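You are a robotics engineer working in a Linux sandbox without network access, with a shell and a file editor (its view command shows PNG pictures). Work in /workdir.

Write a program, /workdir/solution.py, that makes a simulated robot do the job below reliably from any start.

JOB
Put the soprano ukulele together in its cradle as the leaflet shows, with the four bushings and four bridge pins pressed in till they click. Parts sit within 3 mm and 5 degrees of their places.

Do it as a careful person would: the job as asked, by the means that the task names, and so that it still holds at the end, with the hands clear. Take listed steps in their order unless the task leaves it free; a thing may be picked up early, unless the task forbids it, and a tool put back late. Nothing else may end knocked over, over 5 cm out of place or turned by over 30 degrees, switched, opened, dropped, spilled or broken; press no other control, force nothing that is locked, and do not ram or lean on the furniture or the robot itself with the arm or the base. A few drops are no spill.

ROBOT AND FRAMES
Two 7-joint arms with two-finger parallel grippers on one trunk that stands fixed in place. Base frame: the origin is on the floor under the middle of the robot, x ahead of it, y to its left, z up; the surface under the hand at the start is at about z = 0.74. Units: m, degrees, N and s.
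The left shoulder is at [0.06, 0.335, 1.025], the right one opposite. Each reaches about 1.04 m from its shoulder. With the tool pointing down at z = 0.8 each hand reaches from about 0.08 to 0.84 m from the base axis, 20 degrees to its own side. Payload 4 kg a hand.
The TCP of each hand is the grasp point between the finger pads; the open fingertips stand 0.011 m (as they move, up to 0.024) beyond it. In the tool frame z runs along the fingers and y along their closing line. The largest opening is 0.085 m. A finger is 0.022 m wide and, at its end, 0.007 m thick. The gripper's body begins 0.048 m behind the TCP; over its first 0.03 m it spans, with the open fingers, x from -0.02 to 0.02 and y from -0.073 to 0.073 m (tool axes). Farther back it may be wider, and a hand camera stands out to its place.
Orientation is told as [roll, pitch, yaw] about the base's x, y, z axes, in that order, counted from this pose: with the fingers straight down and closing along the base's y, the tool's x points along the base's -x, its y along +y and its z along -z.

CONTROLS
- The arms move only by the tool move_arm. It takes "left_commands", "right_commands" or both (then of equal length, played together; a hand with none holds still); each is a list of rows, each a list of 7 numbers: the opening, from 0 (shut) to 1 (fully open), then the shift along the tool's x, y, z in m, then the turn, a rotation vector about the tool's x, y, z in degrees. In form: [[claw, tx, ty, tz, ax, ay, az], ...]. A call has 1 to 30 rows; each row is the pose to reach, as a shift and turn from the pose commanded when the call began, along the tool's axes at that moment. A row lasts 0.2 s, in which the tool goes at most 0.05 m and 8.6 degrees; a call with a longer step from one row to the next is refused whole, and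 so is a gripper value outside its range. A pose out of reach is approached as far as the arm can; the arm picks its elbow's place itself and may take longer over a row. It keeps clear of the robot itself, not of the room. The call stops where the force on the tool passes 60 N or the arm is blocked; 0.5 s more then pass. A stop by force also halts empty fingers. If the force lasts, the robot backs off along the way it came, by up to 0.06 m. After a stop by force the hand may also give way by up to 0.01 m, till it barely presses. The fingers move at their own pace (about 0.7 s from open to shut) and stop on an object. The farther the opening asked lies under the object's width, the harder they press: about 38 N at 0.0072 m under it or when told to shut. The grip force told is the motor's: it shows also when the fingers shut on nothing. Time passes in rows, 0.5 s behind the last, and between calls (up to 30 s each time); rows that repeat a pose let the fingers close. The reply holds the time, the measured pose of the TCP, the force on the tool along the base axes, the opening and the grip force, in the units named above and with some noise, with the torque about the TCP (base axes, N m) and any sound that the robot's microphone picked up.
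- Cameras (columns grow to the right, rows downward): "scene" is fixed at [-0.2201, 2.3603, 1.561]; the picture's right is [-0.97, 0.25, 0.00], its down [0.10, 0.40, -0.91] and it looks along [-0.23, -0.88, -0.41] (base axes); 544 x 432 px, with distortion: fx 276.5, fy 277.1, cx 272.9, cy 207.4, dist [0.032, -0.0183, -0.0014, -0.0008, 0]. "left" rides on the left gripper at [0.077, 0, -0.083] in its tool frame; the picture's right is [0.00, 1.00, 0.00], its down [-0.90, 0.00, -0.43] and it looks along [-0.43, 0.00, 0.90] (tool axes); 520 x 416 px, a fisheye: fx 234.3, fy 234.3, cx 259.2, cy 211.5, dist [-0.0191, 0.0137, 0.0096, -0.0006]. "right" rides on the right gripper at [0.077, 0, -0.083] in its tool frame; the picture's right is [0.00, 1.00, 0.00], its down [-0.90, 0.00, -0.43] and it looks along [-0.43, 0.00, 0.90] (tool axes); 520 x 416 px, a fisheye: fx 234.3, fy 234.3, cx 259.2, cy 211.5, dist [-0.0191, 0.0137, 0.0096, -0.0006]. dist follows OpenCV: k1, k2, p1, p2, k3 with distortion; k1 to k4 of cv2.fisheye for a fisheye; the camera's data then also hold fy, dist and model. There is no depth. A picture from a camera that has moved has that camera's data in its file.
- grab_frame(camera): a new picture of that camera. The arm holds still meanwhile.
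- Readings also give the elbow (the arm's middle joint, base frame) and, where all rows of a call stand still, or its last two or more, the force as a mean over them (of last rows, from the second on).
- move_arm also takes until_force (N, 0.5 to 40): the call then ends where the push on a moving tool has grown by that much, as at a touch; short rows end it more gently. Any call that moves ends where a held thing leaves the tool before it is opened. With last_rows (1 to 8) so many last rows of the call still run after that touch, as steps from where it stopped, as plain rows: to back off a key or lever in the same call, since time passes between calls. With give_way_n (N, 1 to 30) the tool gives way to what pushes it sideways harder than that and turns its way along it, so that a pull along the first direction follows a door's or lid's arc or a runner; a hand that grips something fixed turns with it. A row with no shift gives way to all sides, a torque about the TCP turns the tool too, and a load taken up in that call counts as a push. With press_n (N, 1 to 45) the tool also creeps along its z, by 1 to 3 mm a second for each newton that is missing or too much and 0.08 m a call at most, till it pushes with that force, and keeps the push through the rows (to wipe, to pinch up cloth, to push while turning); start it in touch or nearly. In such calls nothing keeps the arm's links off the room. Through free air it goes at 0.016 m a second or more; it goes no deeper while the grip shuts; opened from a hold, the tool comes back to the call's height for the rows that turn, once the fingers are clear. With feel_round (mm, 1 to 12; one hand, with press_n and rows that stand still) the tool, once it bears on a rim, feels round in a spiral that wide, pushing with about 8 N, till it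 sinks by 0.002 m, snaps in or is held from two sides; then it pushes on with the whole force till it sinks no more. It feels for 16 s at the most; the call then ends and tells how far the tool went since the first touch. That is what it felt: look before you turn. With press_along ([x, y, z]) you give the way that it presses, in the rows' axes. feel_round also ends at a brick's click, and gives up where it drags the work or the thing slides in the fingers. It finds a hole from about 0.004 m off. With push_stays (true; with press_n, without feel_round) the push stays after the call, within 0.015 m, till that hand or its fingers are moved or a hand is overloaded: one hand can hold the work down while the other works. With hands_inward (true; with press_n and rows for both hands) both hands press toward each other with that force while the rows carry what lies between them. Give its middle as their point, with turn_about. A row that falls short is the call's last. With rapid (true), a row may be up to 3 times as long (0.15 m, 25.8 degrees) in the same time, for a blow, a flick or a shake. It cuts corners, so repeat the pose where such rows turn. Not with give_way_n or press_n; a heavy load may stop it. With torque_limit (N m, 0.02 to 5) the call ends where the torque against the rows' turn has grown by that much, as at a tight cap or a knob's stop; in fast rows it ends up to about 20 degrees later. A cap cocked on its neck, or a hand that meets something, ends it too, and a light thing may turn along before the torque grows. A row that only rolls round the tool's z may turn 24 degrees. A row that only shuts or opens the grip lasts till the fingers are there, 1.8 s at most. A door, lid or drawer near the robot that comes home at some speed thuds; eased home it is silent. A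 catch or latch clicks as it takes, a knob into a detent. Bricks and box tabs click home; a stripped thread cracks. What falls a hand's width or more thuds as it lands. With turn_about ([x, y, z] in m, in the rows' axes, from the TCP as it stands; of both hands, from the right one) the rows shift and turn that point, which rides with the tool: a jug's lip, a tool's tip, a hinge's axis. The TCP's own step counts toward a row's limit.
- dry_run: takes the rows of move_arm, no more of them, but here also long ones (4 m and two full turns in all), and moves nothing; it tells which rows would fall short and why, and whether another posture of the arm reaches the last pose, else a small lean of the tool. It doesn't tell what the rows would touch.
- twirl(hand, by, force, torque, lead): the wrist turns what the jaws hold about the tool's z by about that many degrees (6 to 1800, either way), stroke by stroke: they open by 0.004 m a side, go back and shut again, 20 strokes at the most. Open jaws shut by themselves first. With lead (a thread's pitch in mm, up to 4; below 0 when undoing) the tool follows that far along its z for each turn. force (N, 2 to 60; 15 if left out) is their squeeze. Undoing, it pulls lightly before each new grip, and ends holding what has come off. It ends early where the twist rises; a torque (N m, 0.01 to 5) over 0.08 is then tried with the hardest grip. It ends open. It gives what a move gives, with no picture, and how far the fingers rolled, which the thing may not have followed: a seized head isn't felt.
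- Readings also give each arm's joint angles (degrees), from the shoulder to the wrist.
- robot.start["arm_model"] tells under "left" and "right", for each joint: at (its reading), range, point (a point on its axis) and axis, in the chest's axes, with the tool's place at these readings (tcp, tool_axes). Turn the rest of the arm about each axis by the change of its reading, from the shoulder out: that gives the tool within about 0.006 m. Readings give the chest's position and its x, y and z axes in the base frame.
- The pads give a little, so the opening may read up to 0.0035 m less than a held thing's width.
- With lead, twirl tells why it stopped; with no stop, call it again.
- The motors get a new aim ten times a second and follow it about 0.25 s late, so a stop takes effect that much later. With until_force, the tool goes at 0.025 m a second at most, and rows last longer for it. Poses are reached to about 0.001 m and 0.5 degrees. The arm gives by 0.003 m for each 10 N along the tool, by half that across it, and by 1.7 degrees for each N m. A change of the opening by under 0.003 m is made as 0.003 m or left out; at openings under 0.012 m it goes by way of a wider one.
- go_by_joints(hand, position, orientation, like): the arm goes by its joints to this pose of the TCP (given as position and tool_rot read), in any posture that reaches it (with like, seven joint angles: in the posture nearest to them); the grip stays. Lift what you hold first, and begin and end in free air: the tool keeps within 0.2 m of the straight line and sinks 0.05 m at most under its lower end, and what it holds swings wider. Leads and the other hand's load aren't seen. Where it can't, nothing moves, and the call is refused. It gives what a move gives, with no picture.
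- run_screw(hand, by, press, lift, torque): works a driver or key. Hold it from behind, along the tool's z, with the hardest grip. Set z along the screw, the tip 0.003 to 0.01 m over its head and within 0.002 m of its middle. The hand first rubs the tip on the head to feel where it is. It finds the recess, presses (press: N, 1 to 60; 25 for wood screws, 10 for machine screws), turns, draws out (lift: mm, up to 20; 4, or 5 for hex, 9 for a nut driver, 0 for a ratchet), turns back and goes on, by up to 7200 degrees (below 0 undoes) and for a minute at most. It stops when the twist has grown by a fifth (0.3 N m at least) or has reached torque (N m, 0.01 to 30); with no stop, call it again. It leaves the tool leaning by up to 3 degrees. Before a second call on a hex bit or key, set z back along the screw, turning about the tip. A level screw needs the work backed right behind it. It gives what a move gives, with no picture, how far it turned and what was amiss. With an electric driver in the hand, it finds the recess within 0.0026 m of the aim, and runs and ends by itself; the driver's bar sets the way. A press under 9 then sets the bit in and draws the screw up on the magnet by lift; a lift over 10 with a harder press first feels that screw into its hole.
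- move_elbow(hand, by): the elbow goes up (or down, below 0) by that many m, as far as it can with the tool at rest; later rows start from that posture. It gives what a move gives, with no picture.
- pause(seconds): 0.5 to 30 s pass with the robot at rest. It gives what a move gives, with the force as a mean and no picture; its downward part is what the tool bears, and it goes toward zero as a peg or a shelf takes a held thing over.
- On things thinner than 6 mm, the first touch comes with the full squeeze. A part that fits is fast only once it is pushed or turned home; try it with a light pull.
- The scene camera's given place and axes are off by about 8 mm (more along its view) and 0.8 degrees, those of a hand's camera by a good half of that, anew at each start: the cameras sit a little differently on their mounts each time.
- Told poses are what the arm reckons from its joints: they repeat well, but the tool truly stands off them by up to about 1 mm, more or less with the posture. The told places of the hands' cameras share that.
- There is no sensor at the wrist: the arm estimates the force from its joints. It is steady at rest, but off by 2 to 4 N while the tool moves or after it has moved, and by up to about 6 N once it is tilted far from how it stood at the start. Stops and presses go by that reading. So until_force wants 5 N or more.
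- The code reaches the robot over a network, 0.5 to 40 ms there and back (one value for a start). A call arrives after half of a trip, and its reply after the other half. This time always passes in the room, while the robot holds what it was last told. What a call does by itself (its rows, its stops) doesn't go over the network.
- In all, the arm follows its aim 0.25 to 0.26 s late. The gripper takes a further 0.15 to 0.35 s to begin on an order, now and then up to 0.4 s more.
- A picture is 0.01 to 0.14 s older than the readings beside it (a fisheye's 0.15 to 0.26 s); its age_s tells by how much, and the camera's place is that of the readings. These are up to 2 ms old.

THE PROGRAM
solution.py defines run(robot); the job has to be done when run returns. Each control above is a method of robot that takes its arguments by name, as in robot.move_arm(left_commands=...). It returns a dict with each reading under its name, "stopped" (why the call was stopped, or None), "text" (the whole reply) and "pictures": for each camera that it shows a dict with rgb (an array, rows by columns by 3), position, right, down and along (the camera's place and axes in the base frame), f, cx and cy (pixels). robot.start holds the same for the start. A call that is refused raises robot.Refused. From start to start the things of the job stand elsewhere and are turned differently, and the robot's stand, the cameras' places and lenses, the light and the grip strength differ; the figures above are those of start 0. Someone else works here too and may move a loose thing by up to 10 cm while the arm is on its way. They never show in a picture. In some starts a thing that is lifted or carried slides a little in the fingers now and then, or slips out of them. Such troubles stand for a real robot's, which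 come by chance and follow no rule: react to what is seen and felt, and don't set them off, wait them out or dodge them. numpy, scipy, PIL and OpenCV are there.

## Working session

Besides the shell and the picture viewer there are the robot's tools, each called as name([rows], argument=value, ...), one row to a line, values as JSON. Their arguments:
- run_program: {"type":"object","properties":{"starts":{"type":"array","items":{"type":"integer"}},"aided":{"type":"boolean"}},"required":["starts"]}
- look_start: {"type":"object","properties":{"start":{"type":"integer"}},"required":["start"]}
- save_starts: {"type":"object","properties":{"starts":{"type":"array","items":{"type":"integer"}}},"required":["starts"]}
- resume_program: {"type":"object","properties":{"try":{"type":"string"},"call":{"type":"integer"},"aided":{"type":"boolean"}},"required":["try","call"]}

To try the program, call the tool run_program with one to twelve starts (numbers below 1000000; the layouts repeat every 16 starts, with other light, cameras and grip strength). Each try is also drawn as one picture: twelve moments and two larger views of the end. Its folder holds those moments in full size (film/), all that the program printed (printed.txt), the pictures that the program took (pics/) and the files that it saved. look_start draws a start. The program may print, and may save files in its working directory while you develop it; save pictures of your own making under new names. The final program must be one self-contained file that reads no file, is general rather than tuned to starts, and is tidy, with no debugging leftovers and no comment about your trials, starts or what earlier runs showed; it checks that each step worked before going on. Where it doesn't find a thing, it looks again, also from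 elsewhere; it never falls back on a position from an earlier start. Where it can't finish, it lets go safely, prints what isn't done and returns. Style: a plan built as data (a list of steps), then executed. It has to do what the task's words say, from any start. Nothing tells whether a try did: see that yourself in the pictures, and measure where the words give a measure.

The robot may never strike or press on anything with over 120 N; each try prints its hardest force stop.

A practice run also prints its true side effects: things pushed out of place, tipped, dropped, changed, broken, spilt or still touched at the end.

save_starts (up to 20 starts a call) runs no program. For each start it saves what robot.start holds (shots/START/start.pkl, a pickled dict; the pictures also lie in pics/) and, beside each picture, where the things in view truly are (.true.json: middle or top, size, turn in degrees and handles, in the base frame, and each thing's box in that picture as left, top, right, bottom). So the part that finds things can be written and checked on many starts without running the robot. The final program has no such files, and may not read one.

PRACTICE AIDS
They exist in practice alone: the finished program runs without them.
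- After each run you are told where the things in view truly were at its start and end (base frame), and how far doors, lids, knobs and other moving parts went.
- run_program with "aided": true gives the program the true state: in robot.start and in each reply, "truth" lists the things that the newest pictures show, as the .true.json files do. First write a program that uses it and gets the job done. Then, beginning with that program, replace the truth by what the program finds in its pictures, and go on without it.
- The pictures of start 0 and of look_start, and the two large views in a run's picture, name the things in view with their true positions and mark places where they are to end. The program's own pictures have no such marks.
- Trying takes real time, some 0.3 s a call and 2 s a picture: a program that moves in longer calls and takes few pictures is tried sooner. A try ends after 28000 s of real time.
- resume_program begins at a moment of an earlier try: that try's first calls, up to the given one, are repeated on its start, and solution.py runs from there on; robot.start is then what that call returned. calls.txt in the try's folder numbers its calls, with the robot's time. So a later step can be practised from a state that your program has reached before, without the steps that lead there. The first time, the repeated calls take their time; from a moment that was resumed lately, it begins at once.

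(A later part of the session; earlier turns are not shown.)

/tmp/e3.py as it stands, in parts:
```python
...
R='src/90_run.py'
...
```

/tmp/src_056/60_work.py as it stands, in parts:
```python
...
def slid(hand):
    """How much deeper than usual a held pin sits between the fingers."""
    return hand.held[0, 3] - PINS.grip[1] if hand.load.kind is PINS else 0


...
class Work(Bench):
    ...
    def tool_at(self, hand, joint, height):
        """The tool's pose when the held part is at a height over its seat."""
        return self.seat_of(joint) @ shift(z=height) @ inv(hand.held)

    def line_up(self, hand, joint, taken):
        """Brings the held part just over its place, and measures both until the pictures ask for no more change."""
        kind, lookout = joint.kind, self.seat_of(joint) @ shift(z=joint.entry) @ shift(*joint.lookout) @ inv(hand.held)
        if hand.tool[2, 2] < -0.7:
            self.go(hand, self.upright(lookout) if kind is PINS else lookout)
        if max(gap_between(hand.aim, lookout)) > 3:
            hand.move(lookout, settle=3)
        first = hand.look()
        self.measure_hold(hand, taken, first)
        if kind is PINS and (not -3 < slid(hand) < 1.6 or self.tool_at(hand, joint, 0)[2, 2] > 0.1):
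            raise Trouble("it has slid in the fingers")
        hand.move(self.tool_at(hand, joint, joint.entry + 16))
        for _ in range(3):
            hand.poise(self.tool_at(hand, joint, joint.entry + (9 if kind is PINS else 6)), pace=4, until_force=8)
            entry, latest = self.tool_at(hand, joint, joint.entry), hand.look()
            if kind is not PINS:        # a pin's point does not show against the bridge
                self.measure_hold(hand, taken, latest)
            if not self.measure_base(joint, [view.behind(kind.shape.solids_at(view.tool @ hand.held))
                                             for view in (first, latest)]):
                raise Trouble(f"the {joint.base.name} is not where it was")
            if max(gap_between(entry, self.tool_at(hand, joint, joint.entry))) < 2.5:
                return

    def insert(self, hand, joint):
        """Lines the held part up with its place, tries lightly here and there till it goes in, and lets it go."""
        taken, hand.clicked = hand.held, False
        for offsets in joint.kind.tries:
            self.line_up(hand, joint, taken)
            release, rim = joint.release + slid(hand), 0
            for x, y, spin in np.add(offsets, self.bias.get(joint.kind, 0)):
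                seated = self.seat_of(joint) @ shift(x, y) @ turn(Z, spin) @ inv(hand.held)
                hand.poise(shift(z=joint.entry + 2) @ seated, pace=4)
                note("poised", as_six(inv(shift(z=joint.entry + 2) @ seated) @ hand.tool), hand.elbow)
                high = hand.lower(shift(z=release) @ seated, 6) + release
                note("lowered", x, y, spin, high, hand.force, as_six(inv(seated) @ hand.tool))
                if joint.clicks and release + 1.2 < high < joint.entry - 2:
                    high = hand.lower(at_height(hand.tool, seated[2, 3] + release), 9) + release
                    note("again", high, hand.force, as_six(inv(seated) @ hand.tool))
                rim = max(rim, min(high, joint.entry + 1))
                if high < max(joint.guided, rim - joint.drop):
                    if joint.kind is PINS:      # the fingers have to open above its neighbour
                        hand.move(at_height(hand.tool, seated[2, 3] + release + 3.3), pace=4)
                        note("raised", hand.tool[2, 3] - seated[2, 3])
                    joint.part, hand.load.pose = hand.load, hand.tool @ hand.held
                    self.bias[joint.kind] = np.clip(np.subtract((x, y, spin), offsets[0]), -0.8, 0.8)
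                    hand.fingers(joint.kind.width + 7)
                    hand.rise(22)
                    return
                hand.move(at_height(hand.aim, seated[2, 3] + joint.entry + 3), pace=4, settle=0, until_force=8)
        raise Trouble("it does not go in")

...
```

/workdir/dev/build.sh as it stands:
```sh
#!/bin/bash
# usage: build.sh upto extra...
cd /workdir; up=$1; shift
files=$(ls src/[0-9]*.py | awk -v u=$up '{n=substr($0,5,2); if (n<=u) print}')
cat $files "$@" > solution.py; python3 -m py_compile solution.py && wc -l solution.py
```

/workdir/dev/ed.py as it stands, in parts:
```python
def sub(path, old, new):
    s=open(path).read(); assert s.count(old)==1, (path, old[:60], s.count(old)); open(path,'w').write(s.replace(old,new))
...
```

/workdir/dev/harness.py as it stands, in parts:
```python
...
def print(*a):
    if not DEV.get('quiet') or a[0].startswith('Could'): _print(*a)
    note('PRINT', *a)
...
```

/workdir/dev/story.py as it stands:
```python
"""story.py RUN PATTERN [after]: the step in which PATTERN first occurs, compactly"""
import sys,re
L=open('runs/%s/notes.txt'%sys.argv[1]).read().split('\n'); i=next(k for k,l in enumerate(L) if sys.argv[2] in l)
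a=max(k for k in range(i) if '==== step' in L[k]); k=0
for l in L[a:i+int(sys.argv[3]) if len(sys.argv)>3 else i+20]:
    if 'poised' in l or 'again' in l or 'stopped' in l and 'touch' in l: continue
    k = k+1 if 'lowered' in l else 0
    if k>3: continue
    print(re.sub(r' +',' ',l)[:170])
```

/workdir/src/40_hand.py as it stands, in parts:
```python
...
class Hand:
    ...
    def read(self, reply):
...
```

```bash
cd /workdir && python3 - <<'E'
import sys; sys.path.insert(0,'dev')
from ed import *
sub('src/60_work.py','''        taken, hand.clicked = hand.held, False
        for offsets in joint.kind.tries:
            self.line_up(hand, joint, taken)
            release, rim = joint.release + slid(hand), 0
''','''        taken, rim, hand.clicked = hand.held, 0, False
        for offsets in joint.kind.tries:
            self.line_up(hand, joint, taken)
            release = joint.release + slid(hand)
''')
sub('src/60_work.py','''(not -3 < slid(hand) < 1.6 or self.tool_at(hand, joint, 0)[2, 2] > 0.1)''','''not (-3 < slid(hand) < 1.6 and -0.22 < self.tool_at(hand, joint, 0)[2, 2] < 0.1)''')
E
cat dev/r_drop.py dev/r_plant.py; python3 - <<'E'
import numpy as np
from scipy.spatial.transform import Rotation as R
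for v in ([83.15,-76.81,63.71],[83.96,-78.55,63.18]): print(R.from_rotvec(v,degrees=True).as_matrix()[2,2])
E
grep -h "TROUBLE" -B3 runs/057_start29/notes.txt runs/057_start39/notes.txt | grep -B3 -A1 slid | cut -c1-150;  awk '$1>=703 && $1<=706' runs/057_start30/trace.txt | cut -c1-150
```

```text
def run(robot):
    rng = np.random.default_rng(int(abs(sum(robot.start['left_position'])) * 1e4) + SEED)
    DEV['drop'] = {k: rng.integers(0, top, n).tolist() for k, (n, top) in PLAN.items()}
    DEV['skip'] = SKIP; DEV['quiet'] = True; note('DROPS', DEV['drop'])
    dev_run(robot, None, 0, LAST)
SEED = 2
PLAN = {'the neck': (1, 16), 'the fretboard': (2, 16), 'the nut': (1, 16), 'bushing 1': (2, 14), 'the bridge': (1, 16), 'the saddle': (2, 14), 'pin 1': (2, 30)}
SKIP, LAST = (11, 12, 13), 16
def run(robot):
    rng = np.random.default_rng(int(abs(sum(robot.start['left_position'])) * 1e4) + SEED); u = rng.uniform; s = lambda: rng.choice([-1, 1])
    DEV['drop'] = {
        'the neck': [(u(60, 120), u(-230, -200), -5)],
        'the fretboard': [(u(95, 115), u(-40, 20), 5)],
        'the nut': [(s() * u(28, 40), u(-260, -200), 5)],
        'bushing 1': [(s() * u(10, 40), u(-350, -270), 10) for _ in range(2)],
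        'the bridge': [(u(40, 90), u(165, 190), 5)],
        'the saddle': [(u(-40, 30), u(162, 172), 5)],
        'pin 1': [(u(-50, 50), u(160, 170), 5) for _ in range(2)]}
    DEV['skip'] = SKIP; DEV['quiet'] = True; note('DROPS', DEV['drop'])
    dev_run(robot, None, 0, LAST)
SEED = 2
SKIP, LAST = (), 22
-0.24652234343965193
-0.27390503594102134
--
 807 1066.3 grip 7.10 -0.40 True [-85.56 324.36 -42.88  -0.    -0.03  -5.58]
 812 1076.4 hold pin [ 0.99 -0.04  0.02 -0.   -7.32 -0.07] [0.93] #97
 812 1076.4 PRINT The pin: it has slid in the fingers.
 812 1076.4 TROUBLE [-20.86 120.25  66.46  78.73 -71.3   70.05]
--
 447  624.8 grip 7.20 0.20 True [-126.53  168.    -42.99    0.03    0.   -157.75]
 452  635.5 hold pin [ 1.84 -0.1   0.03  0.    0.14 -0.68] [0.76] #77
 452  635.5 PRINT The pin: it has slid in the fingers.
 452  635.5 TROUBLE [  6.74 117.98  66.76  78.36 -72.06  68.89]
 704  956.9 move_ l rows 4 open 0.0  | pos [613.7 241.9 846.9] rot [  6.9  84.4 101.5] gap 6.9 grip 39 F [-1.7  1.5 -1.4] elb 1020 j [-49  91 -61  72 
 705  957.8 move_ l rows 2 open 0.0  | pos [613.7 242.  847. ] rot [  6.8  84.4 101.5] gap 6.9 grip 39 F [-1.6  1.5 -1.5] elb 1020 j [-49  91 -61  72 
 706  959.9 move_ l rows 8 open 0.0 {'until_force': 6} | pos [613.1 242.5 836.9] rot [ 4.8 84.6 99.1] gap 6.9 grip 39 F [ 0.2  2.5 -0.1] elb 1012 j [-
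```

```bash
cd /workdir && sed -i 's/^SEED = 2/SEED = 7/' dev/r_drop.py && sed -i "s/DEV\['quiet'\] = True;/DEV['quiet'] = True; DEV['limit'] = 2200;/" dev/r_drop.py dev/r_plant.py && dev/build.sh 90 dev/harness.py dev/r_drop.py
```

```text
2340 solution.py
```

run_program(starts=[37,24,0,2,7,9,11,14], aided=true)

```text
start 37: the program ran to its end; ended at 3471 s after 1652 calls; force stops 0; side effects: none; picture: runs/059_start37/film.png
truly, at the start (base frame, m): ukulele neck middle [0.801, -0.105, 0.77], turned 90.0 degrees; fretboard middle [0.785, 0.221, 0.765], turned -90.0 degrees; bone nut middle [0.775, -0.265, 0.766], turned -90.0 degrees; bridge middle [0.77, 0.4, 0.765], turned -90.0 degrees; bone saddle middle [0.61, 0.36, 0.766], turned -90.0 degrees; bridge pin middle [0.502, 0.391, 0.743], turned 90.0 degrees; bridge pin middle [0.498, 0.451, 0.743], turned -144.0 degrees; bridge pin middle [0.528, 0.435, 0.743], turned 158.0 degrees; tuner bushing middle [0.58, -0.23, 0.764], turned -90.0 degrees; tuner bushing middle [0.61, -0.275, 0.764], turned -90.0 degrees; tuner bushing middle [0.64, -0.23, 0.764], turned -90.0 degrees; tuner bushing middle [0.67, -0.275, 0.764], turned -90.0 degrees; soprano ukulele body middle [0.633, 0.205, 0.784], turned -90.0 degrees; ukulele workboard middle [0.685, 0.07, 0.767], turned -90.0 degrees
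truly, at the end (base frame, m): ukulele neck middle [0.477, -0.001, 0.766], turned 110.0 degrees; fretboard middle [0.785, 0.221, 0.765], turned -90.0 degrees; bone nut middle [0.775, -0.265, 0.766], turned -90.0 degrees; bridge middle [0.77, 0.4, 0.765], turned -90.0 degrees; bone saddle middle [0.61, 0.36, 0.766], turned -90.0 degrees; bridge pin middle [0.502, 0.391, 0.743], turned 90.0 degrees; bridge pin middle [0.498, 0.451, 0.743], turned -144.0 degrees; bridge pin middle [0.528, 0.435, 0.743], turned 158.0 degrees; bridge pin middle [0.715, 0.346, 0.756], turned 99.0 degrees; tuner bushing middle [0.58, -0.23, 0.764], turned -90.0 degrees; tuner bushing middle [0.61, -0.275, 0.764], turned -90.0 degrees; tuner bushing middle [0.64, -0.23, 0.764], turned -90.0 degrees; tuner bushing middle [0.67, -0.275, 0.764], turned -90.0 degrees; yellow plug middle [0.395, 0.713, 0.747], turned 119.0 degrees; yellow plug middle [0.435, 0.713, 0.747], turned 168.0 degrees; red plug middle [0.365, 0.713, 0.747], turned 171.0 degrees
truly, parts that move: care kit box right lid wing turns from 90 (shut) to 0 (open) degrees: 0 at the start, 0 to 0 on the way, 0 at the end; care kit box right back ear turns from 90 (shut) to 0 (open) degrees: 0 at the start, 0 to 0 on the way, 0 at the end
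Could not fit the neck: it went wrong every time.
Could not fit the neck: no neck is in sight.

start 24: the program ran to its end; ended at 1739 s after 1021 calls; force stops 0; side effects: none; picture: runs/059_start24/film.png
truly, at the start (base frame, m): ukulele neck middle [0.778, -0.126, 0.779], turned -90.0 degrees; fretboard middle [0.785, 0.17, 0.765], turned -90.0 degrees; bone nut middle [0.775, -0.315, 0.766], turned -90.0 degrees; bridge middle [0.77, 0.35, 0.765], turned -90.0 degrees; bone saddle middle [0.61, 0.31, 0.766], turned -90.0 degrees; bridge pin middle [0.544, 0.433, 0.743], turned 89.0 degrees; tuner bushing middle [0.58, -0.28, 0.764], turned -90.0 degrees; tuner bushing middle [0.61, -0.325, 0.764], turned -90.0 degrees; tuner bushing middle [0.64, -0.28, 0.764], turned -90.0 degrees; tuner bushing middle [0.67, -0.325, 0.764], turned -90.0 degrees; soprano ukulele body middle [0.633, 0.155, 0.784], turned -90.0 degrees
truly, at the end (base frame, m): ukulele neck middle [0.633, -0.092, 0.794], turned -90.0 degrees; fretboard middle [0.633, -0.029, 0.81], turned -90.0 degrees; bone nut middle [0.634, -0.139, 0.81], turned 90.0 degrees; bridge middle [0.634, 0.216, 0.812], turned -90.0 degrees; bone saddle middle [0.633, 0.209, 0.816], turned -90.0 degrees; bridge pin middle [0.602, 0.326, 0.756], turned 55.0 degrees; bridge pin middle [0.652, 0.242, 0.811], turned 29.0 degrees; bridge pin middle [0.653, 0.221, 0.812], turned 79.0 degrees; tuner bushing middle [0.649, -0.171, 0.808], turned -92.0 degrees; tuner bushing middle [0.595, -0.254, 0.756], turned -89.0 degrees; tuner bushing middle [0.649, -0.171, 0.815], turned -92.0 degrees; tuner bushing middle [0.67, -0.325, 0.764], turned -90.0 degrees; soprano ukulele body middle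 [0.633, 0.153, 0.784], turned -90.0 degrees; ukulele workboard middle [0.685, 0.02, 0.767], turned -90.0 degrees; ukulele leaflet middle [0.948, 0.026, 0.873], turned -90.0 degrees; teal t-shirt middle [0.658, -0.631, 0.772], its own corners (two of the hem, then the upper outer ends) [[0.579, -0.635, 0.741], [0.651, -0.627, 0.741], [0.707, -0.729, 0.741], [0.603, -0.554, 0.741]], the middle of its top edge [0.742, -0.653, 0.745], 20% lying open
truly, parts that move: care kit box right side turns from 90 (shut) to 0 (open) degrees: 0 at the start, 0 to 0 on the way, 0 at the end

start 0: the program ran to its end; ended at 1713 s after 930 calls; force stops 0; side effects: none; picture: runs/059_start0/film.png
truly, at the start (base frame, m): ukulele neck middle [0.64, -0.124, 0.77], turned -175.0 degrees; fretboard middle [0.735, 0.12, 0.765], turned -90.0 degrees; bone nut middle [0.725, -0.365, 0.766], turned -90.0 degrees; bridge middle [0.72, 0.3, 0.765], turned -90.0 degrees; bone saddle middle [0.56, 0.26, 0.766], turned -90.0 degrees; tuner bushing middle [0.53, -0.33, 0.764], turned -90.0 degrees; tuner bushing middle [0.56, -0.375, 0.764], turned -90.0 degrees; tuner bushing middle [0.59, -0.33, 0.764], turned -90.0 degrees; tuner bushing middle [0.62, -0.375, 0.764], turned -90.0 degrees; soprano ukulele body middle [0.583, 0.105, 0.784], turned -90.0 degrees; ukulele workboard middle [0.635, -0.03, 0.767], turned -90.0 degrees
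truly, at the end (base frame, m): ukulele neck middle [0.584, -0.139, 0.794], turned -90.0 degrees; fretboard middle [0.584, -0.078, 0.81], turned -90.0 degrees; bone nut middle [0.584, -0.186, 0.81], turned 90.0 degrees; bridge middle [0.583, 0.169, 0.812], turned -90.0 degrees; bone saddle middle [0.583, 0.162, 0.816], turned -89.0 degrees; bridge pin middle [0.533, 0.374, 0.743], turned -163.0 degrees; bridge pin middle [0.603, 0.174, 0.812], turned 50.0 degrees; bridge pin middle [0.46, 0.261, 0.743], turned 117.0 degrees; bridge pin middle [0.6, 0.197, 0.811], turned 30.0 degrees; tuner bushing middle [0.6, -0.219, 0.808], turned -82.0 degrees; tuner bushing middle [0.561, -0.278, 0.756], turned -88.0 degrees; tuner bushing middle [0.6, -0.219, 0.815], turned -90.0 degrees; tuner bushing middle [0.62, -0.375, 0.764], turned -90.0 degrees; soprano ukulele body middle [0.583, 0.106, 0.784], turned -90.0 degrees; ukulele workboard middle [0.635, -0.03, 0.767], turned -90.0 degrees; ukulele leaflet middle [0.91, 0.0, 0.873], turned -92.0 degrees

start 2: the program ran to its end; ended at 1298 s after 780 calls; force stops 0; side effects: none; picture: runs/059_start2/film.png
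truly, at the start (base frame, m): ukulele neck middle [0.705, -0.191, 0.77], turned -1.0 degrees; fretboard middle [0.785, 0.121, 0.765], turned -90.0 degrees; bone nut middle [0.775, -0.365, 0.766], turned -90.0 degrees; bridge middle [0.77, 0.3, 0.765], turned -90.0 degrees; bone saddle middle [0.61, 0.26, 0.766], turned -90.0 degrees; bridge pin middle [0.512, 0.256, 0.743], turned -19.0 degrees; soprano ukulele body middle [0.633, 0.105, 0.784], turned -90.0 degrees
truly, at the end (base frame, m): ukulele neck middle [0.633, -0.14, 0.794], turned -90.0 degrees; fretboard middle [0.484, 0.096, 0.742], turned -90.0 degrees; bone nut middle [0.775, -0.365, 0.766], turned -90.0 degrees; bridge middle [0.77, 0.3, 0.765], turned -90.0 degrees; bridge pin middle [0.512, 0.256, 0.743], turned -19.0 degrees; tuner bushing middle [0.58, -0.33, 0.764], turned -90.0 degrees; tuner bushing middle [0.61, -0.375, 0.764], turned -90.0 degrees; tuner bushing middle [0.64, -0.33, 0.764], turned -90.0 degrees; tuner bushing middle [0.67, -0.375, 0.764], turned -90.0 degrees; yellow lead middle [0.415, 0.718, 0.743]; red lead middle [0.344, 0.718, 0.743]; teal t-shirt middle [0.658, -0.68, 0.772], its own corners (two of the hem, then the upper outer ends) [[0.579, -0.685, 0.741], [0.651, -0.676, 0.741], [0.708, -0.779, 0.741], [0.604, -0.604, 0.741]], the middle of its top edge [0.742, -0.703, 0.745], 20% lying open; white lead middle [0.626, 0.718, 0.743]
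Could not fit the fretboard: it went wrong every time.
Could not fit the fretboard: it went wrong every time.

start 7: the program ran to its end; ended at 1234 s after 765 calls; force stops 0; side effects: none; picture: runs/059_start7/film.png
truly, at the start (base frame, m): ukulele neck middle [0.695, -0.096, 0.77], turned -173.0 degrees; fretboard middle [0.785, 0.17, 0.765], turned -90.0 degrees; bone nut middle [0.775, -0.315, 0.766], turned -90.0 degrees; bridge middle [0.77, 0.35, 0.765], turned -90.0 degrees; bone saddle middle [0.61, 0.31, 0.766], turned -90.0 degrees; bridge pin middle [0.492, 0.274, 0.743], turned 135.0 degrees; tuner bushing middle [0.58, -0.28, 0.764], turned -90.0 degrees; tuner bushing middle [0.61, -0.325, 0.764], turned -90.0 degrees; tuner bushing middle [0.64, -0.28, 0.764], turned -90.0 degrees; tuner bushing middle [0.67, -0.325, 0.764], turned -90.0 degrees; soprano ukulele body middle [0.633, 0.155, 0.784], turned -90.0 degrees; ukulele workboard middle [0.685, 0.02, 0.767], turned -90.0 degrees
truly, at the end (base frame, m): ukulele neck middle [0.634, -0.09, 0.794], turned -90.0 degrees; fretboard middle [0.482, 0.127, 0.742], turned -90.0 degrees; bone nut middle [0.775, -0.315, 0.766], turned -90.0 degrees; bridge middle [0.77, 0.35, 0.765], turned -90.0 degrees; bridge pin middle [0.492, 0.274, 0.743], turned 135.0 degrees; tuner bushing middle [0.58, -0.28, 0.764], turned -90.0 degrees; tuner bushing middle [0.61, -0.325, 0.764], turned -90.0 degrees; tuner bushing middle [0.64, -0.28, 0.764], turned -90.0 degrees; tuner bushing middle [0.67, -0.325, 0.764], turned -90.0 degrees; blue plug middle [0.505, 0.663, 0.747], turned 170.0 degrees; green plug middle [0.535, 0.663, 0.747], turned 130.0 degrees; green plug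 middle [0.575, 0.663, 0.747], turned 166.0 degrees; teal t-shirt middle [0.658, -0.631, 0.772], its own corners (two of the hem, then the upper outer ends) [[0.579, -0.635, 0.741], [0.651, -0.627, 0.741], [0.707, -0.729, 0.741], [0.603, -0.554, 0.741]], the middle of its top edge [0.742, -0.653, 0.745], 20% lying open; yellow lead middle [0.415, 0.768, 0.743]; red lead middle [0.345, 0.767, 0.743]; blue lead middle [0.485, 0.767, 0.743]
Could not fit the fretboard: it went wrong every time.
Could not fit the fretboard: it went wrong every time.

start 9: the program ran to its end; ended at 3648 s after 3109 calls; force stops 0; side effects: kit bushing is still touched; picture: runs/059_start9/film.png
truly, at the start (base frame, m): ukulele neck middle [0.728, -0.175, 0.779], turned -90.0 degrees; fretboard middle [0.735, 0.121, 0.765], turned -90.0 degrees; bone nut middle [0.725, -0.365, 0.766], turned -90.0 degrees; bridge middle [0.72, 0.3, 0.765], turned -90.0 degrees; bone saddle middle [0.56, 0.26, 0.766], turned -90.0 degrees; bridge pin middle [0.534, 0.368, 0.743], turned -48.0 degrees; bridge pin middle [0.468, 0.33, 0.743], turned 67.0 degrees; bridge pin middle [0.471, 0.384, 0.743], turned -129.0 degrees; tuner bushing middle [0.53, -0.33, 0.764], turned -90.0 degrees; tuner bushing middle [0.56, -0.375, 0.764], turned -90.0 degrees; tuner bushing middle [0.59, -0.33, 0.764], turned -90.0 degrees; tuner bushing middle [0.62, -0.375, 0.764], turned -90.0 degrees; soprano ukulele body middle [0.583, 0.105, 0.784], turned -90.0 degrees; ukulele workboard middle [0.635, -0.03, 0.767], turned -90.0 degrees
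truly, at the end (base frame, m): ukulele neck middle [0.584, -0.14, 0.794], turned -90.0 degrees; fretboard middle [0.584, -0.078, 0.81], turned -89.0 degrees; bone nut middle [0.586, -0.187, 0.81], turned -90.0 degrees; bridge middle [0.72, 0.3, 0.765], turned -90.0 degrees; tuner bushing middle [0.601, -0.219, 0.81], turned -36.0 degrees; tuner bushing middle [0.601, -0.219, 0.817], turned -38.0 degrees; tuner bushing middle [0.6, -0.22, 0.825], turned -112.0 degrees; tuner bushing middle [0.62, -0.375, 0.764], turned -90.0 degrees; ukulele workboard middle [0.635, -0.03, 0.767], turned -90.0 degrees; soprano ukulele body middle [0.583, 0.105, 0.784], turned -90.0 degrees; blue lead middle [0.434, 0.717, 0.743]; yellow lead middle [0.365, 0.718, 0.743]; red lead middle [0.294, 0.718, 0.743]; green lead middle [0.506, 0.718, 0.743]; ukulele leaflet middle [0.915, -0.006, 0.873], turned -89.0 degrees; white lead middle [0.576, 0.718, 0.743]
Could not fit bushing 1: it went wrong every time.
time up in step 10

start 11: the program ran to its end; ended at 1902 s after 1136 calls; force stops 0; side effects: none; picture: runs/059_start11/film.png
truly, at the start (base frame, m): ukulele neck middle [0.728, -0.175, 0.779], turned -90.0 degrees; fretboard middle [0.735, 0.121, 0.765], turned -90.0 degrees; bone nut middle [0.725, -0.365, 0.766], turned -90.0 degrees; bridge middle [0.72, 0.3, 0.765], turned -90.0 degrees; bone saddle middle [0.56, 0.26, 0.766], turned -90.0 degrees; tuner bushing middle [0.53, -0.33, 0.764], turned -90.0 degrees; tuner bushing middle [0.56, -0.375, 0.764], turned -90.0 degrees; tuner bushing middle [0.59, -0.33, 0.764], turned -90.0 degrees; tuner bushing middle [0.62, -0.375, 0.764], turned -90.0 degrees; soprano ukulele body middle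 [0.583, 0.105, 0.784], turned -90.0 degrees; ukulele workboard middle [0.635, -0.03, 0.767], turned -90.0 degrees
truly, at the end (base frame, m): ukulele neck middle [0.584, -0.14, 0.794], turned -90.0 degrees; fretboard middle [0.584, -0.077, 0.81], turned -89.0 degrees; bone nut middle [0.585, -0.186, 0.81], turned -89.0 degrees; bridge middle [0.583, 0.169, 0.812], turned -90.0 degrees; bone saddle middle [0.582, 0.162, 0.816], turned 90.0 degrees; bridge pin middle [0.602, 0.174, 0.812], turned 99.0 degrees; bridge pin middle [0.604, 0.209, 0.811], turned 174.0 degrees; bridge pin middle [0.466, 0.264, 0.743], turned 176.0 degrees; bridge pin middle [0.6, 0.195, 0.811], turned 15.0 degrees; tuner bushing middle [0.555, -0.293, 0.756], turned -90.0 degrees; tuner bushing middle [0.601, -0.219, 0.808], turned -103.0 degrees; tuner bushing middle [0.601, -0.219, 0.815], turned -90.0 degrees; tuner bushing middle [0.62, -0.375, 0.764], turned -90.0 degrees; soprano ukulele body middle [0.583, 0.106, 0.784], turned -90.0 degrees; ukulele workboard middle [0.635, -0.03, 0.767], turned -90.0 degrees; ukulele leaflet middle [0.903, 0.03, 0.873], turned -92.0 degrees

start 14: the program ran to its end; ended at 1251 s after 761 calls; force stops 0; side effects: none; picture: runs/059_start14/film.png
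truly, at the start (base frame, m): ukulele neck middle [0.778, -0.125, 0.779], turned -90.0 degrees; fretboard middle [0.785, 0.171, 0.765], turned -90.0 degrees; bone nut middle [0.775, -0.315, 0.766], turned -90.0 degrees; bridge middle [0.77, 0.35, 0.765], turned -90.0 degrees; bone saddle middle [0.61, 0.31, 0.766], turned -90.0 degrees; bridge pin middle [0.541, 0.429, 0.743], turned -96.0 degrees; bridge pin middle [0.526, 0.309, 0.743], turned 159.0 degrees; tuner bushing middle [0.58, -0.28, 0.764], turned -90.0 degrees; tuner bushing middle [0.61, -0.325, 0.764], turned -90.0 degrees; tuner bushing middle [0.64, -0.28, 0.764], turned -90.0 degrees; tuner bushing middle [0.67, -0.325, 0.764], turned -90.0 degrees; soprano ukulele body middle [0.633, 0.155, 0.784], turned -90.0 degrees; ukulele workboard middle [0.685, 0.02, 0.767], turned -90.0 degrees
truly, at the end (base frame, m): ukulele neck middle [0.633, -0.09, 0.794], turned -90.0 degrees; fretboard middle [0.634, -0.027, 0.81], turned -90.0 degrees; bone nut middle [0.634, -0.137, 0.81], turned -90.0 degrees; bridge middle [0.632, 0.219, 0.812], turned -90.0 degrees; bone saddle middle [0.632, 0.212, 0.816], turned 90.0 degrees; bridge pin middle [0.651, 0.245, 0.811], turned 2.0 degrees; bridge pin middle [0.526, 0.309, 0.743], turned 159.0 degrees; bridge pin middle [0.65, 0.185, 0.811], turned 9.0 degrees; bridge pin middle [0.652, 0.224, 0.812], turned -160.0 degrees; tuner bushing middle [0.617, -0.211, 0.756], turned -88.0 degrees; tuner bushing middle [0.649, -0.169, 0.808], turned -86.0 degrees; tuner bushing middle [0.649, -0.169, 0.815], turned -87.0 degrees; tuner bushing middle [0.67, -0.325, 0.764], turned -90.0 degrees; soprano ukulele body middle [0.632, 0.156, 0.784], turned -89.0 degrees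; ukulele workboard middle [0.685, 0.02, 0.767], turned -90.0 degrees; ukulele leaflet middle [0.958, 0.097, 0.873], turned -91.0 degrees
```

```bash
cd /workdir; python3 dev/dig.py 059_start2/ 8 1 >/dev/null; for s in 2 7; do python3 dev/dig.py 059_start$s 8 17 | awk -v s=$s '/^##/{p=($2=="059_start" s)} p'; done; python3 dev/dig.py 059_start37 7 36
```

```text
## 059_start2 102
  ==== step 8 fit the fr
  129 grip 40.0 -0.2 True [149.8 66.6 -21.1 -10.5 2.4 89.7]
  !  DROPPED.
  S [fretboard1 [131 4 -43] yaw -7 sure 0.66] truth {(130, 3, -43): (-7, 175)} #29
  B fretboard1 [130 4 -43] yaw -7 sure 0.66 truth ((130, 3, -43), (-7, 175)) #31
  149 grip 40.0 0.6 True [129.3 12.0 -23.4 -10.4 3.6 82.7]
  B fretboard [-209 -211 -65] yaw 180 sure 0.66 truth ((-209, -212, -66), (180, 0)) #33
  183 grip 40.0 0.1 True [-209.3 -215.8 -44.1 0.2 0.1 -90.1]
  RECOVERED the fretboar
  !  the left hand did not get where it was 
  B fretboard [-150 36 -65] yaw 0 sure 0.66 truth ((-150, 36, -66), (0, 0)) #35
  203 grip 40.0 0.1 True [-149.6 40.7 -43.9 -0.2 0.1 89.9]
  !  the left hand did not get where it was 
  B fretboard [-149 35 -65] yaw 0 sure 0.66 truth ((-149, 35, -66), (0, 0)) #37
  222 grip 40.0 0.1 True [-149.1 39.6 -43.9 -0.3 0.1 89.9]
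  !  the left hand did not get where it was 
  B fretboard [-149 35 -65] yaw -0 sure 0.66 truth ((-150, 35, -66), (0, 0)) #39
## 059_start7 103
  ==== step 8 fit the fr
  131 grip 40.0 0.6 True [151.9 64.5 -20.5 -8.1 0.9 89.9]
  !  DROPPED.
  S [fretboard [51 -43 4] yaw 1 sure 0.57] truth {(51, -43, 4): (1, 0)} #29
  B fretboard [52 -43 4] yaw 1 sure 0.57 truth ((51, -43, 4), (1, 0)) #31
  150 grip 40.0 0.0 True [51.4 -38.3 24.7 -0.1 0 90.5]
  RECOVERED the fretboar
  !  the left hand did not get where it was 
  B fretboard [-149 14 -64] yaw 0 sure 0.57 truth ((-150, 15, -64), (0, 0)) #33
  169 grip 40.0 0.0 True [-149.4 18.8 -43.0 -0.1 0.1 89.9]
  !  the left hand did not get where it was 
  B fretboard [-149 16 -64] yaw 0 sure 0.57 truth ((-150, 16, -64), (0, 0)) #35
  188 grip 40.0 -0.0 True [-149.4 20.3 -43.0 -0.2 0.0 90.0]
  !  the left hand did not get where it was 
  B fretboard [-150 15 -64] yaw 0 sure 0.57 truth ((-150, 16, -64), (0, 0)) #37
  207 grip 40.0 0.1 True [-149.7 19.3 -43.1 -0.0 -0.0 90.0]
  !  the left hand did not get where it was 
## 059_start37 80
  ==== step 7 fit the ne
  B neck [168 -267 -38] yaw -180 sure 0.79 truth ((168, -267, -38), (180, 4)) #17
  79 grip 37.7 1.8 False [164.9 -287.6 -14.6 0.6 -13.7 90.1]
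  B neck [-179 -269 -51] yaw -180 sure 0.79 truth ((-179, -270, -51), (180, 4)) #19
  95 grip 37.9 0.2 True [-178.7 -300.0 -25.8 -3.5 3.5 90.0]
  !  DROPPED.
  S [neck [-129 -163 -72] yaw -152 sure 0.37] truth {(-124, -166, -39): (208, 178)} #21
  B neck [-126 -160 -70] yaw -152 sure 0.37 truth ((-124, -166, -39), (208, 178)) #25
  121 grip 35.3 1.5 False [-138.8 -137.1 -45.9 -0 -0 -61.6]
  B neck [-180 -167 -46] yaw -180 sure 0.37 truth ((-179, -174, -45), (180, 178)) #26
  !  it is not where it was seen.
  S [] truth {(-179, -174, -45): (180, 178)} #28
  STOCK [neck [-185 -161 -82] yaw 180 sure 0.38] truth {(-179, -174, -45): (180, 178)} #34
  B neck [-185 -161 -82] yaw 180 sure 0.38 truth ((-179, -174, -45), (180, 178)) #36
  169 drag 12.4 [1.4 1.9 4.6] [-25 0.0 0 ] [-196.1 -48.3 -23.2 0 -0 179.8]
  !  it had to be drawn out of a corner.
  S [] truth {(-156, -163, -42): (200, 180)} #38
  STOCK [neck [-156 -159 -63] yaw -160 sure 0.33] truth {(-156, -163, -42): (200, 180)} #60
  B neck [-156 -159 -63] yaw -160 sure 0.33 truth ((-156, -163, -42), (200, 180)) #61
  !  it is not where it was seen.
  S [] truth {(-156, -163, -42): (200, 180)} #63
  STOCK [neck [-151 -164 -62] yaw -161 sure 0.29] truth {(-156, -163, -42): (200, 180)} #89
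  B neck [-151 -164 -62] yaw -161 sure 0.29 truth ((-156, -163, -42), (200, 180)) #90
  !  it is not where it was seen.
  S [] truth {(-156, -163, -42): (200, 180)} #92
  STOCK [neck [-149 -160 -56] yaw -161 sure 0.24] truth {(-156, -163, -42): (200, 180)} #102
  B neck [-149 -160 -56] yaw -161 sure 0.24 truth ((-156, -163, -42), (200, 180)) #103
  !  it is not where it was seen.
  S [] truth {(-156, -163, -42): (200, 180)} #105
  STOCK [neck [-155 -161 -63] yaw -160 sure 0.32] truth {(-156, -163, -42): (200, 180)} #127
  B neck [-155 -161 -63] yaw -160 sure 0.32 truth ((-156, -163, -42), (200, 180)) #128
  !  it is not where it was seen.
  S [] truth {(-156, -163, -42): (200, 180)} #130
  STOCK [neck [-148 -162 -57] yaw -162 sure 0.27] truth {(-156, -163, -42): (200, 180)} #156
  B neck [-148 -162 -57] yaw -162 sure 0.27 truth ((-156, -163, -42), (200, 180)) #157
  !  it is not where it was seen.
```

```bash
cd /workdir && python3 dev/dig.py 059_start24 10,16 30; python3 dev/dig.py 059_start9 10 24; grep -h DROPS runs/059_start24/notes.txt runs/059_start9/notes.txt
```

```text
## 059_start24 28
  ==== step 10 fit bushi
  347 grip 12.4 0.1 True [-52.6 -390.8 -19.9 0 0.0 -179.9]
  !  DROPPED.
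  S [bushing [15 -282 2] yaw 2 sure 0.40] truth ((14, -282, 2), (-1, 0)) #68
  373 grip 12.4 -0.0 True [-22.6 -435.8 -20.3 -0.0 -0.0 -179.9]
  RECOVERED bushing 1
  !  DROPPED.
  S [bushing [-38 -365 -51] yaw 0 sure 0.64] truth ((-38, -365, -52), (1, 0)) #74
  394 grip 12.4 0.2 True [7.2 -390.8 -20.2 0.0 -0.0 -179.9]
  RECOVERED bushing 1
  ==== step 16 fit pin 1
  B pin [-88 321 -66] yaw 64 sure 0.33 truth ((-90, 322, -65), (179, 83)) #160
  906 grip 6.8 0.1 True [-74.3 314.2 -44.5 -0.0 0.0 154.3]
  !  DROPPED.
  S [pin [19 122 9] yaw 17 sure 0.52] truth ((20, 122, 9), (145, 52)) #162
  B pin [-140 -95 -66] yaw -67 sure 0.51 truth ((-140, -106, -65), (103, 84)) #165
  !  it is not where it was seen.
  S [] truth {(-140, -106, -65): (103, 84), (-104, 301, -65): (92, 83), (20, 122, 9): (145, 52)} #167
  B pin [-140 -106 -66] yaw 11 sure 0.44 truth ((-140, -106, -65), (103, 84)) #170
  952 grip 7.2 0.3 True [-136.4 -121.0 -44.7 -0.0 0.0 101.2]
  RECOVERED pin 1
  !  DROPPED.
  S [pin [-31 214 -52] yaw -118 sure 0.59] truth ((-32, 215, -52), (145, 84)) #172
  B pin [-104 299 -66] yaw -22 sure 0.46 truth ((-104, 301, -65), (92, 83)) #173
  973 grip 25.2 0.2 False [-106.5 300.5 -45.0 0 -0 158.1 ]
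  B pin [-138 299 -66] yaw -23 sure 0.25 truth ((-138, 300, -65), (92, 83)) #174
  989 grip 7.2 0.3 True [-143.7 285.0 -44.7 -0.0 0.0 66.9 ]
  RECOVERED pin 1
## 059_start9 48
  ==== step 10 fit bushi
  404 grip 12.3 -0.3 True [-53.5 -390.7 -20.0 0.0 -0.0 179.9]
  !  DROPPED.
  S [bushing [15 -280 1] yaw -0 sure 0.41] truth ((15, -280, 3), (-3, 0)) #73
  427 grip 12.3 -0.1 True [-23.7 -435.9 -20.2 0.0 -0.0 179.9]
  RECOVERED bushing 1
  !  DROPPED.
  S [] truth {(15, -281, 3): (-3, 0), (15, -280, 10): (-1, 0), (6, -391, -43): (0, 0), (36, -436, -43): (0, 0)} #78
  457 grip 12.3 0.5 True [6.4 -390.9 -19.9 -0.0 -0.0 179.9]
  RECOVERED bushing 1
  !  it does not go in.
  594 grip 12.3 -0.2 True [89.9 -280.5 -28.1 -0.0 -0.0 179.9]
  !  it does not go in.
  738 grip 12.3 0.4 True [89.6 -280.2 -28.0 -0.0 -0.0 179.9]
  !  it does not go in.
  886 grip 12.3 -0.0 True [89.8 -279.8 -28.1 -0.0 0 179.9]
  !  it does not go in.
  1029 grip 12.3 -0.1 True [89.7 -280.6 -27.9 -0.0 -0.0 179.9]
  !  it does not go in.
  1176 grip 12.3 0.2 True [89.9 -279.9 -27.8 -0.0 -0.0 179.9]
  !  it does not go in.
  1320 grip 12.3 -0.2 True [90.7 -280.3 -27.9 -0.0 -0.0 179.9]
  !  it does not go in.
  1468 grip 12.3 -0.6 True [90.2 -280.2 -28.1 -0.0 -0.0 179.9]
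   0    0.0 DROPS {'the neck': [4], 'the fretboard': [4, 11], 'the nut': [9], 'bushing 1': [7, 1], 'the bridge': [3], 'the saddle': [5, 5], 'pin 1': [18, 4]}
   0    0.0 DROPS {'the neck': [2], 'the fretboard': [5, 3], 'the nut': [15], 'bushing 1': [13, 11], 'the bridge': [12], 'the saddle': [12, 0], 'pin 1': [3, 14]}
```

```bash
cd /workdir && cat > dev/slips.py <<'E'
import glob,re,sys
from collections import Counter
grips=Counter(); out=[]
for f in sorted(glob.glob('runs/04[0-9]*/notes.txt')+glob.glob('runs/05*/notes.txt')):
    L=open(f).read().split('\n'); kind=None; last=None; seen=[]
    for i,l in enumerate(L):
        w=l.split()
        if len(w)<3: continue
        if w[2]=='examine': kind=w[3]
        if w[2]=='grip': last=(int(w[0]),float(w[1]),w[5]); grips[kind,w[5]]+=1; seen=[]
        if w[2] in('hold','base','lowered'): seen.append(w[2])
        if 'slipped out' in l and last:
            nxt=next((x for x in L[i:i+40] if 'SEARCH' in x),'')
            tr=next((x for x in L[i:i+3] if 'TROUBLE' in x),'')
            out.append('%s %s proper=%s calls+%d t+%.1f %s at %s -> %s'%(f.split('/')[1],kind,last[2],int(w[0])-last[0],float(w[1])-last[1],','.join(seen[:3]),' '.join(tr.split('[')[-1].split()[:3]),re.sub(r'\s+',' ',nxt[19:]).split('truth')[0][:60]+(re.search(r'\((-?\d+), (\d+)\)\}',nxt).group(0) if nxt.count('): (')==1 else '')))
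print(grips); print('\n'.join(out))
E
python3 dev/slips.py; python3 dev/story.py 059_start7 "did not get" 1 | tail -12
```

```text
 133 222.8 TROUBLE [ 3.11 -82.61 42.1 126.86 -126.48 11.39]
 141 237.0 forms [(0, np.float64(0.76), np.float64(1.46)), (1, np.float64(0.6), np.float64(0.6))]
 141 237.0 SEARCH ['fretboard [ 51. -43. 4.] yaw 1 sure 0.57'] truth {(51, -43, 4): (1, 0)} #29 views 2 real 9
 144 243.6 free fretboard [ 0.8 -0.08 0.01 -0.01 0.11 0.27] [0.55] #30
 144 243.6 examine fretboard [ 0.75 -0.08 -0.28 0.15 -0.05 0.26] [0.55] #30
 147 246.6 free fretboard [-0.45 0.1 0.03 -0.08 -0.18 -0.12] [0.54 0.64] #31
 147 246.6 examine fretboard [-0.44 0.11 0.02 -0.08 -0.06 -0.12] [0.54 0.64] #31
 147 246.6 forms [(0, np.float64(0.59), np.float64(1.29)), (1, np.float64(0.29), np.float64(0.29))]
 147 246.6 BELIEF fretboard [ 52. -43. 4.] yaw 1 sure 0.57 truth ((51, -43, 4), (1, 0)) #31
 150 252.3 grip 40.00 0.08 True [ 51.44 -38.38 24.72 -0.12 0. 90.58]
 151 253.8 RECOVERED the fretboard
 153 257.3 PRINT The fretboard: the left hand did not get where it was sent.Traceback (most recent call last):
  File "/workdir/dev/slips.py", line 10, in <module>
    if w[2]=='grip': last=(int(w[0]),float(w[1]),w[5]); grips[kind,w[5]]+=1; seen=[]
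                                                 ~^^^
IndexError: list index out of range
```

```bash
cd /workdir && sed -i "s/if w\[2\]=='grip':/if w[2]=='grip' and len(w)>5:/" dev/slips.py && python3 dev/slips.py; awk '$1>=150 && $1<=156' runs/059_start7/notes.txt | cut -c1-200;  awk '$1>=150 && $1<=156' runs/059_start7/trace.txt | cut -c1-200
```

```text
Counter({('fretboard', 'True'): 340, ('pin', 'True'): 192, ('bushing', 'True'): 186, ('neck', 'True'): 131, ('pin', 'False'): 97, ('saddle', 'True'): 82, ('bridge', 'True'): 77, ('nut', 'True'): 63, ('fretboard', 'False'): 54, ('bridge', 'False'): 13, ('saddle', 'False'): 12, ('bushing', 'False'): 10, ('nut', 'False'): 4, ('neck', 'False'): 4})
044_start102 fretboard proper=False calls+2 t+2.8  at -104.22 -56.34 45.31 -> [] (-1, 162)}
044_start107 neck proper=True calls+2 t+3.2  at 64.48 -174.86 68.79 -> ['neck [ 103. -219. -31.] yaw -1 sure 0.72'] (0, 18)}
044_start110 fretboard proper=True calls+2 t+3.8  at 30.6 54.07 32.95 -> ['fretboard [-18. 46. 5.] yaw -4 sure 0.41'] (-4, 12)}
047_start101 bridge proper=False calls+2 t+3.0  at 78.66 254.87 -18.55 -> ['bridge [ 79. 217. -52.] yaw 3 sure 0.74'] (3, 0)}
047_start101 saddle proper=True calls+1 t+1.3  at -21.23 198.14 -6.25 -> ['saddle [-21. 198. -42.] yaw 0 sure 0.82'] (0, 0)}
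047_start101 pin proper=True calls+2 t+3.6  at -75.63 -38.47 34.85 -> ['pin [ 88. 177. -52.] yaw -72 sure 0.48'] (-27, 0)}
047_start103 fretboard proper=False calls+2 t+5.8  at 3.95 61.02 39.39 -> ['fretboard [49. 92. 0.] yaw -8 sure 0.47'] (-8, 0)}
047_start103 fretboard proper=True calls+2 t+4.5  at -43.12 -133.99 54.21 -> [] (-13, 0)}
047_start103 fretboard proper=True calls+2 t+4.3  at -43.32 -134.79 53.01 -> [] (-16, 0)}
047_start104 bridge proper=True calls+2 t+3.2  at 72.78 165.88 35.63 -> ['bridge [ 87. 181. -50.] yaw 2 sure 0.76'] (2, 0)}
047_start104 saddle proper=True calls+2 t+4.1  at -96.67 175.92 24.33 -> ['saddle1 [-124. 197. -66.] yaw 114 sure 0.78'] (196, 90)}
047_start105 saddle proper=True calls+2 t+7.0  at -2.44 160.56 44.79 -> ['saddle1 [ 11. 183. -54.] yaw 33 sure 0.82'] (117, 90)}
047_start107 fretboard proper=True calls+1 t+1.2  at -150.46 -34.61 -31.91 -> ['fretboard [-150. -39. -65.] yaw 1 sure 0.53'] (0, 0)}
047_start96 bushing proper=False calls+3 t+7.4  at -219.44 189.76 -28.82 -> ['bushing1 [-221. 185. -62.] yaw -3 sure 0.30'] 
047_start96 pin proper=True calls+2 t+4.7  at -53.91 233.88 25.68 -> ['pin [-63. 237. -43.] yaw -155 sure 0.45'] 
047_start96 pin proper=True calls+2 t+4.1  at -66.29 240.72 18.58 -> ['pin [-69. 232. -44.] yaw -143 sure 0.45'] 
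047_start97 nut proper=True calls+1 t+1.7  at 140.3 -426.36 -4.01 -> ['nut1 [ 140. -431. -44.] yaw 177 sure 0.46'] (6, 90)}
047_start97 bridge proper=True calls+2 t+6.6  at 14.08 194.59 32.69 -> ['bridge [ 40. 195. -51.] yaw -123 sure 0.67'] (237, 0)}
047_start97 saddle proper=True calls+1 t+1.2  at -23.81 198.76 -4.71 -> ['saddle [-24. 199. -43.] yaw -0 sure 0.78'] (0, 0)}
047_start99 bushing proper=True calls+6 t+8.4  at 59.17 -220.03 -18.91 -> ['bushing2 [ 53. -218. -52.] yaw 1 sure 0.62'] 
047_start99 bridge proper=False calls+13 t+18.8  at 119.65 350.32 -12.87 -> ['bridge1 [ 95. 343. -55.] yaw -159 sure 0.36'] (201, 180)}
048_start13 pin proper=True calls+6 t+9.8  at 28.47 210.56 59.23 -> ['pin [ 29. 211. -51.] yaw -178 sure 0.71'] 
048_start13 pin proper=False calls+1 t+0.8  at -88.98 229.66 -22.47 -> ['pin [-74. 232. -51.] yaw 116 sure 0.67'] 
048_start13 pin proper=True calls+2 t+5.4  at -20.12 133.89 75.23 -> ['pin [-33. 172. -52.] yaw 166 sure 0.45'] 
051_start16 saddle proper=True calls+2 t+2.5  at -35.6 166.15 39.63 -> ['saddle [-23. 200. -42.] yaw 0 sure 0.90'] (0, 0)}
051_start17 bridge proper=True calls+2 t+3.7  at -24.13 128.89 49.26 -> ['bridge [ 8. 153. 4.] yaw 0 sure 0.57'] (0, 0)}
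051_start24 fretboard proper=True calls+2 t+3.3  at 90.84 -45.84 33.46 -> ['fretboard [116. -3. -47.] yaw -11 sure 0.57'] (-11, 19)}
051_start24 fretboard proper=False calls+2 t+4.0  at 17.56 -60.01 53.09 -> [] (-14, 90)}
052_start17 fretboard proper=True calls+1 t+1.5  at -149.66 -90.12 -31.36 -> ['fretboard [-149. -95. -65.] yaw -0 sure 0.52'] (0, 0)}
052_start17 fretboard proper=True calls+2 t+3.0  at -67.47 -108.76 32.74 -> ['fretboard [-120. -85. -59.] yaw -3 sure 0.66'] (-3, 19)}
052_start17 fretboard proper=True calls+2 t+2.8  at -84.77 -105.05 33.14 -> ['fretboard [-123. -97. -64.] yaw 0 sure 0.47'] (0, 0)}
052_start20 fretboard proper=False calls+17 t+57.3  at -230.57 389.32 -23.57 -> [] (3, 0)}
053_start18 fretboard proper=False calls+1 t+1.5  at 107.12 -72. -17.91 -> ['fretboard [104. -16. -54.] yaw -8 sure 0.51'] (-8, 0)}
055_start23 neck proper=True calls+2 t+3.4  at -21.26 -174.61 67.39 -> ['neck [ -10. -187. -40.] yaw -83 sure 0.71'] (-83, 5)}
056_start13 fretboard proper=True calls+2 t+2.8  at 110.77 55.39 26.32 -> ['fretboard [134. 58. -42.] yaw 4 sure 0.50'] (4, 0)}
057_start31 neck proper=True calls+2 t+3.6  at -0.88 -181.32 62.49 -> ['neck [ 53. -206. -13.] yaw 1 sure 0.56'] (1, 16)}
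057_start31 nut proper=True calls+1 t+1.4  at 139.14 -426.45 -3.81 -> ['nut1 [ 140. -430. -44.] yaw 1 sure 0.60'] (0, 90)}
057_start31 bushing proper=True calls+2 t+3.2  at -5.99 -340.8 58.69 -> ['bushing [ 11. -376. -51.] yaw 0 sure 0.61'] 
057_start32 neck proper=True calls+2 t+3.6  at -45.28 -169.22 69.89 -> ['neck [ -64. -172. -44.] yaw -88 sure 0.64'] (-88, 8)}
057_start35 nut proper=True calls+1 t+1.6  at 141.09 -426. -4.41 -> ['nut [ 142. -426. -42.] yaw 2 sure 0.73'] (2, 0)}
057_start38 neck proper=True calls+2 t+3.1  at 48.62 -186.31 55.99 -> ['neck [ 98. -224. -31.] yaw 0 sure 0.66'] (1, 18)}
059_start0 fretboard proper=True calls+3 t+6.4  at 142.61 67.04 3.78 -> ['fretboard [143. 64. -43.] yaw 0 sure 0.51'] (0, 0)}
059_start0 nut proper=True calls+1 t+1.4  at 0.19 -245.88 41.59 -> ['nut [ 1. -247. 3.] yaw 0 sure 0.70'] (0, 0)}
059_start0 pin proper=True calls+2 t+4.2  at 91.15 271.88 -2.52 -> ['pin [ 62. 260. -52.] yaw 132 sure 0.37'] 
059_start11 saddle proper=True calls+2 t+3.2  at 1.45 91.22 37.8 -> ['saddle1 [-3. 73. 0.] yaw 172 sure 0.71'] (-28, 90)}
059_start11 saddle proper=True calls+34 t+34.7 hold,hold,base at 1.59 99.82 41.2 -> ['saddle1 [ 1. 96. 8.] yaw 2 sure 0.80'] (1, 90)}
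059_start14 bridge proper=True calls+2 t+4.2  at -115.62 131.84 26.71 -> ['bridge1 [-138. 122. -57.] yaw -15 sure 0.51'] (163, 90)}
059_start24 saddle proper=True calls+4 t+6.2  at 0.06 156.68 35.93 -> ['saddle1 [-15. 146. 0.] yaw 6 sure 0.78'] (-89, 90)}
059_start24 saddle proper=True calls+8 t+13.3 hold,hold,base at 0.22 97.68 43.23 -> ['saddle1 [ -1. 113. 8.] yaw 174 sure 0.80'] (179, 90)}
059_start9 fretboard proper=True calls+1 t+1.5  at -151.76 14.72 -32.29 -> ['fretboard1 [-152. 10. -65.] yaw -0 sure 0.85'] (0, 180)}
 150  252.3 grip 40.00 0.08 True [ 51.44 -38.38  24.72  -0.12   0.    90.58]
 151  253.8 RECOVERED the fretboard
 153  257.3 PRINT The fretboard: the left hand did not get where it was sent.
 153  257.3 TROUBLE [ 105.83   73.91   24.3   127.62 -126.63   -0.55]
 150  252.3 move_ l rows 2 open 0.0  | pos [682.7  74.  830.6] rot [ 0.1  0.1 90.6] gap 40.0 grip 34 F [ 0.3 -0.3  0.5] elb 1220 j [ 18  63 -14  43  13  75  62]
 151  253.8 move_ l rows 5 open 0.0 {'until_force': 12} | pos [682.6  74.  842.8] rot [ 0.1  0.1 90.6] gap 40.0 grip 35 F [-1.  -0.5 -1.5] elb 1224 j [ 18  62 -14  43  13  77  62]
 152  255.8 move_ l rows 7 open 0.0  | pos [736.1 185.7 844.5] rot [ 0.1  0.2 90.6] gap 40.0 grip 35 F [-0.3 -1.9 -1. ] elb 1199 j [  8  66 -15  34  13  82  73]
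 153  257.3 move_ l rows 5 open 0.0  | pos [737.1 186.  830.1] rot [ 0.4 -0.1 90.6] gap 40.0 grip 35 F [-7.4  1.2 22.2] elb 1189 j [  8  67 -14  33  13  81  73]
 154  258.6 move_ l rows 4 open 0.0  | pos [737.4 186.4 855.4] rot [ 0.1  0.1 90.6] gap 40.0 grip 35 F [-0.5  0.2 -1.2] elb 1200 j [  8  66 -14  32  13  83  73]
 155  261.9 move_ l rows 12 open 0.0  | pos [481.8 131.1 839.7] rot [-0.1 -0.4 90.1] gap 40.0 grip 35 F [-0.5  1.  -0.9] elb 1364 j [ 15  36 -16  99  14  47  53]
 156  263.8 move_ l rows 7 open 0.0  | pos [480.7 131.6 770.5] rot [ 0.3  0.1 90.1] gap 40.0 grip 35 F [ 0.4  0.  -0.4] elb 1331 j [ 16  44 -14 102  16  37  51]
```

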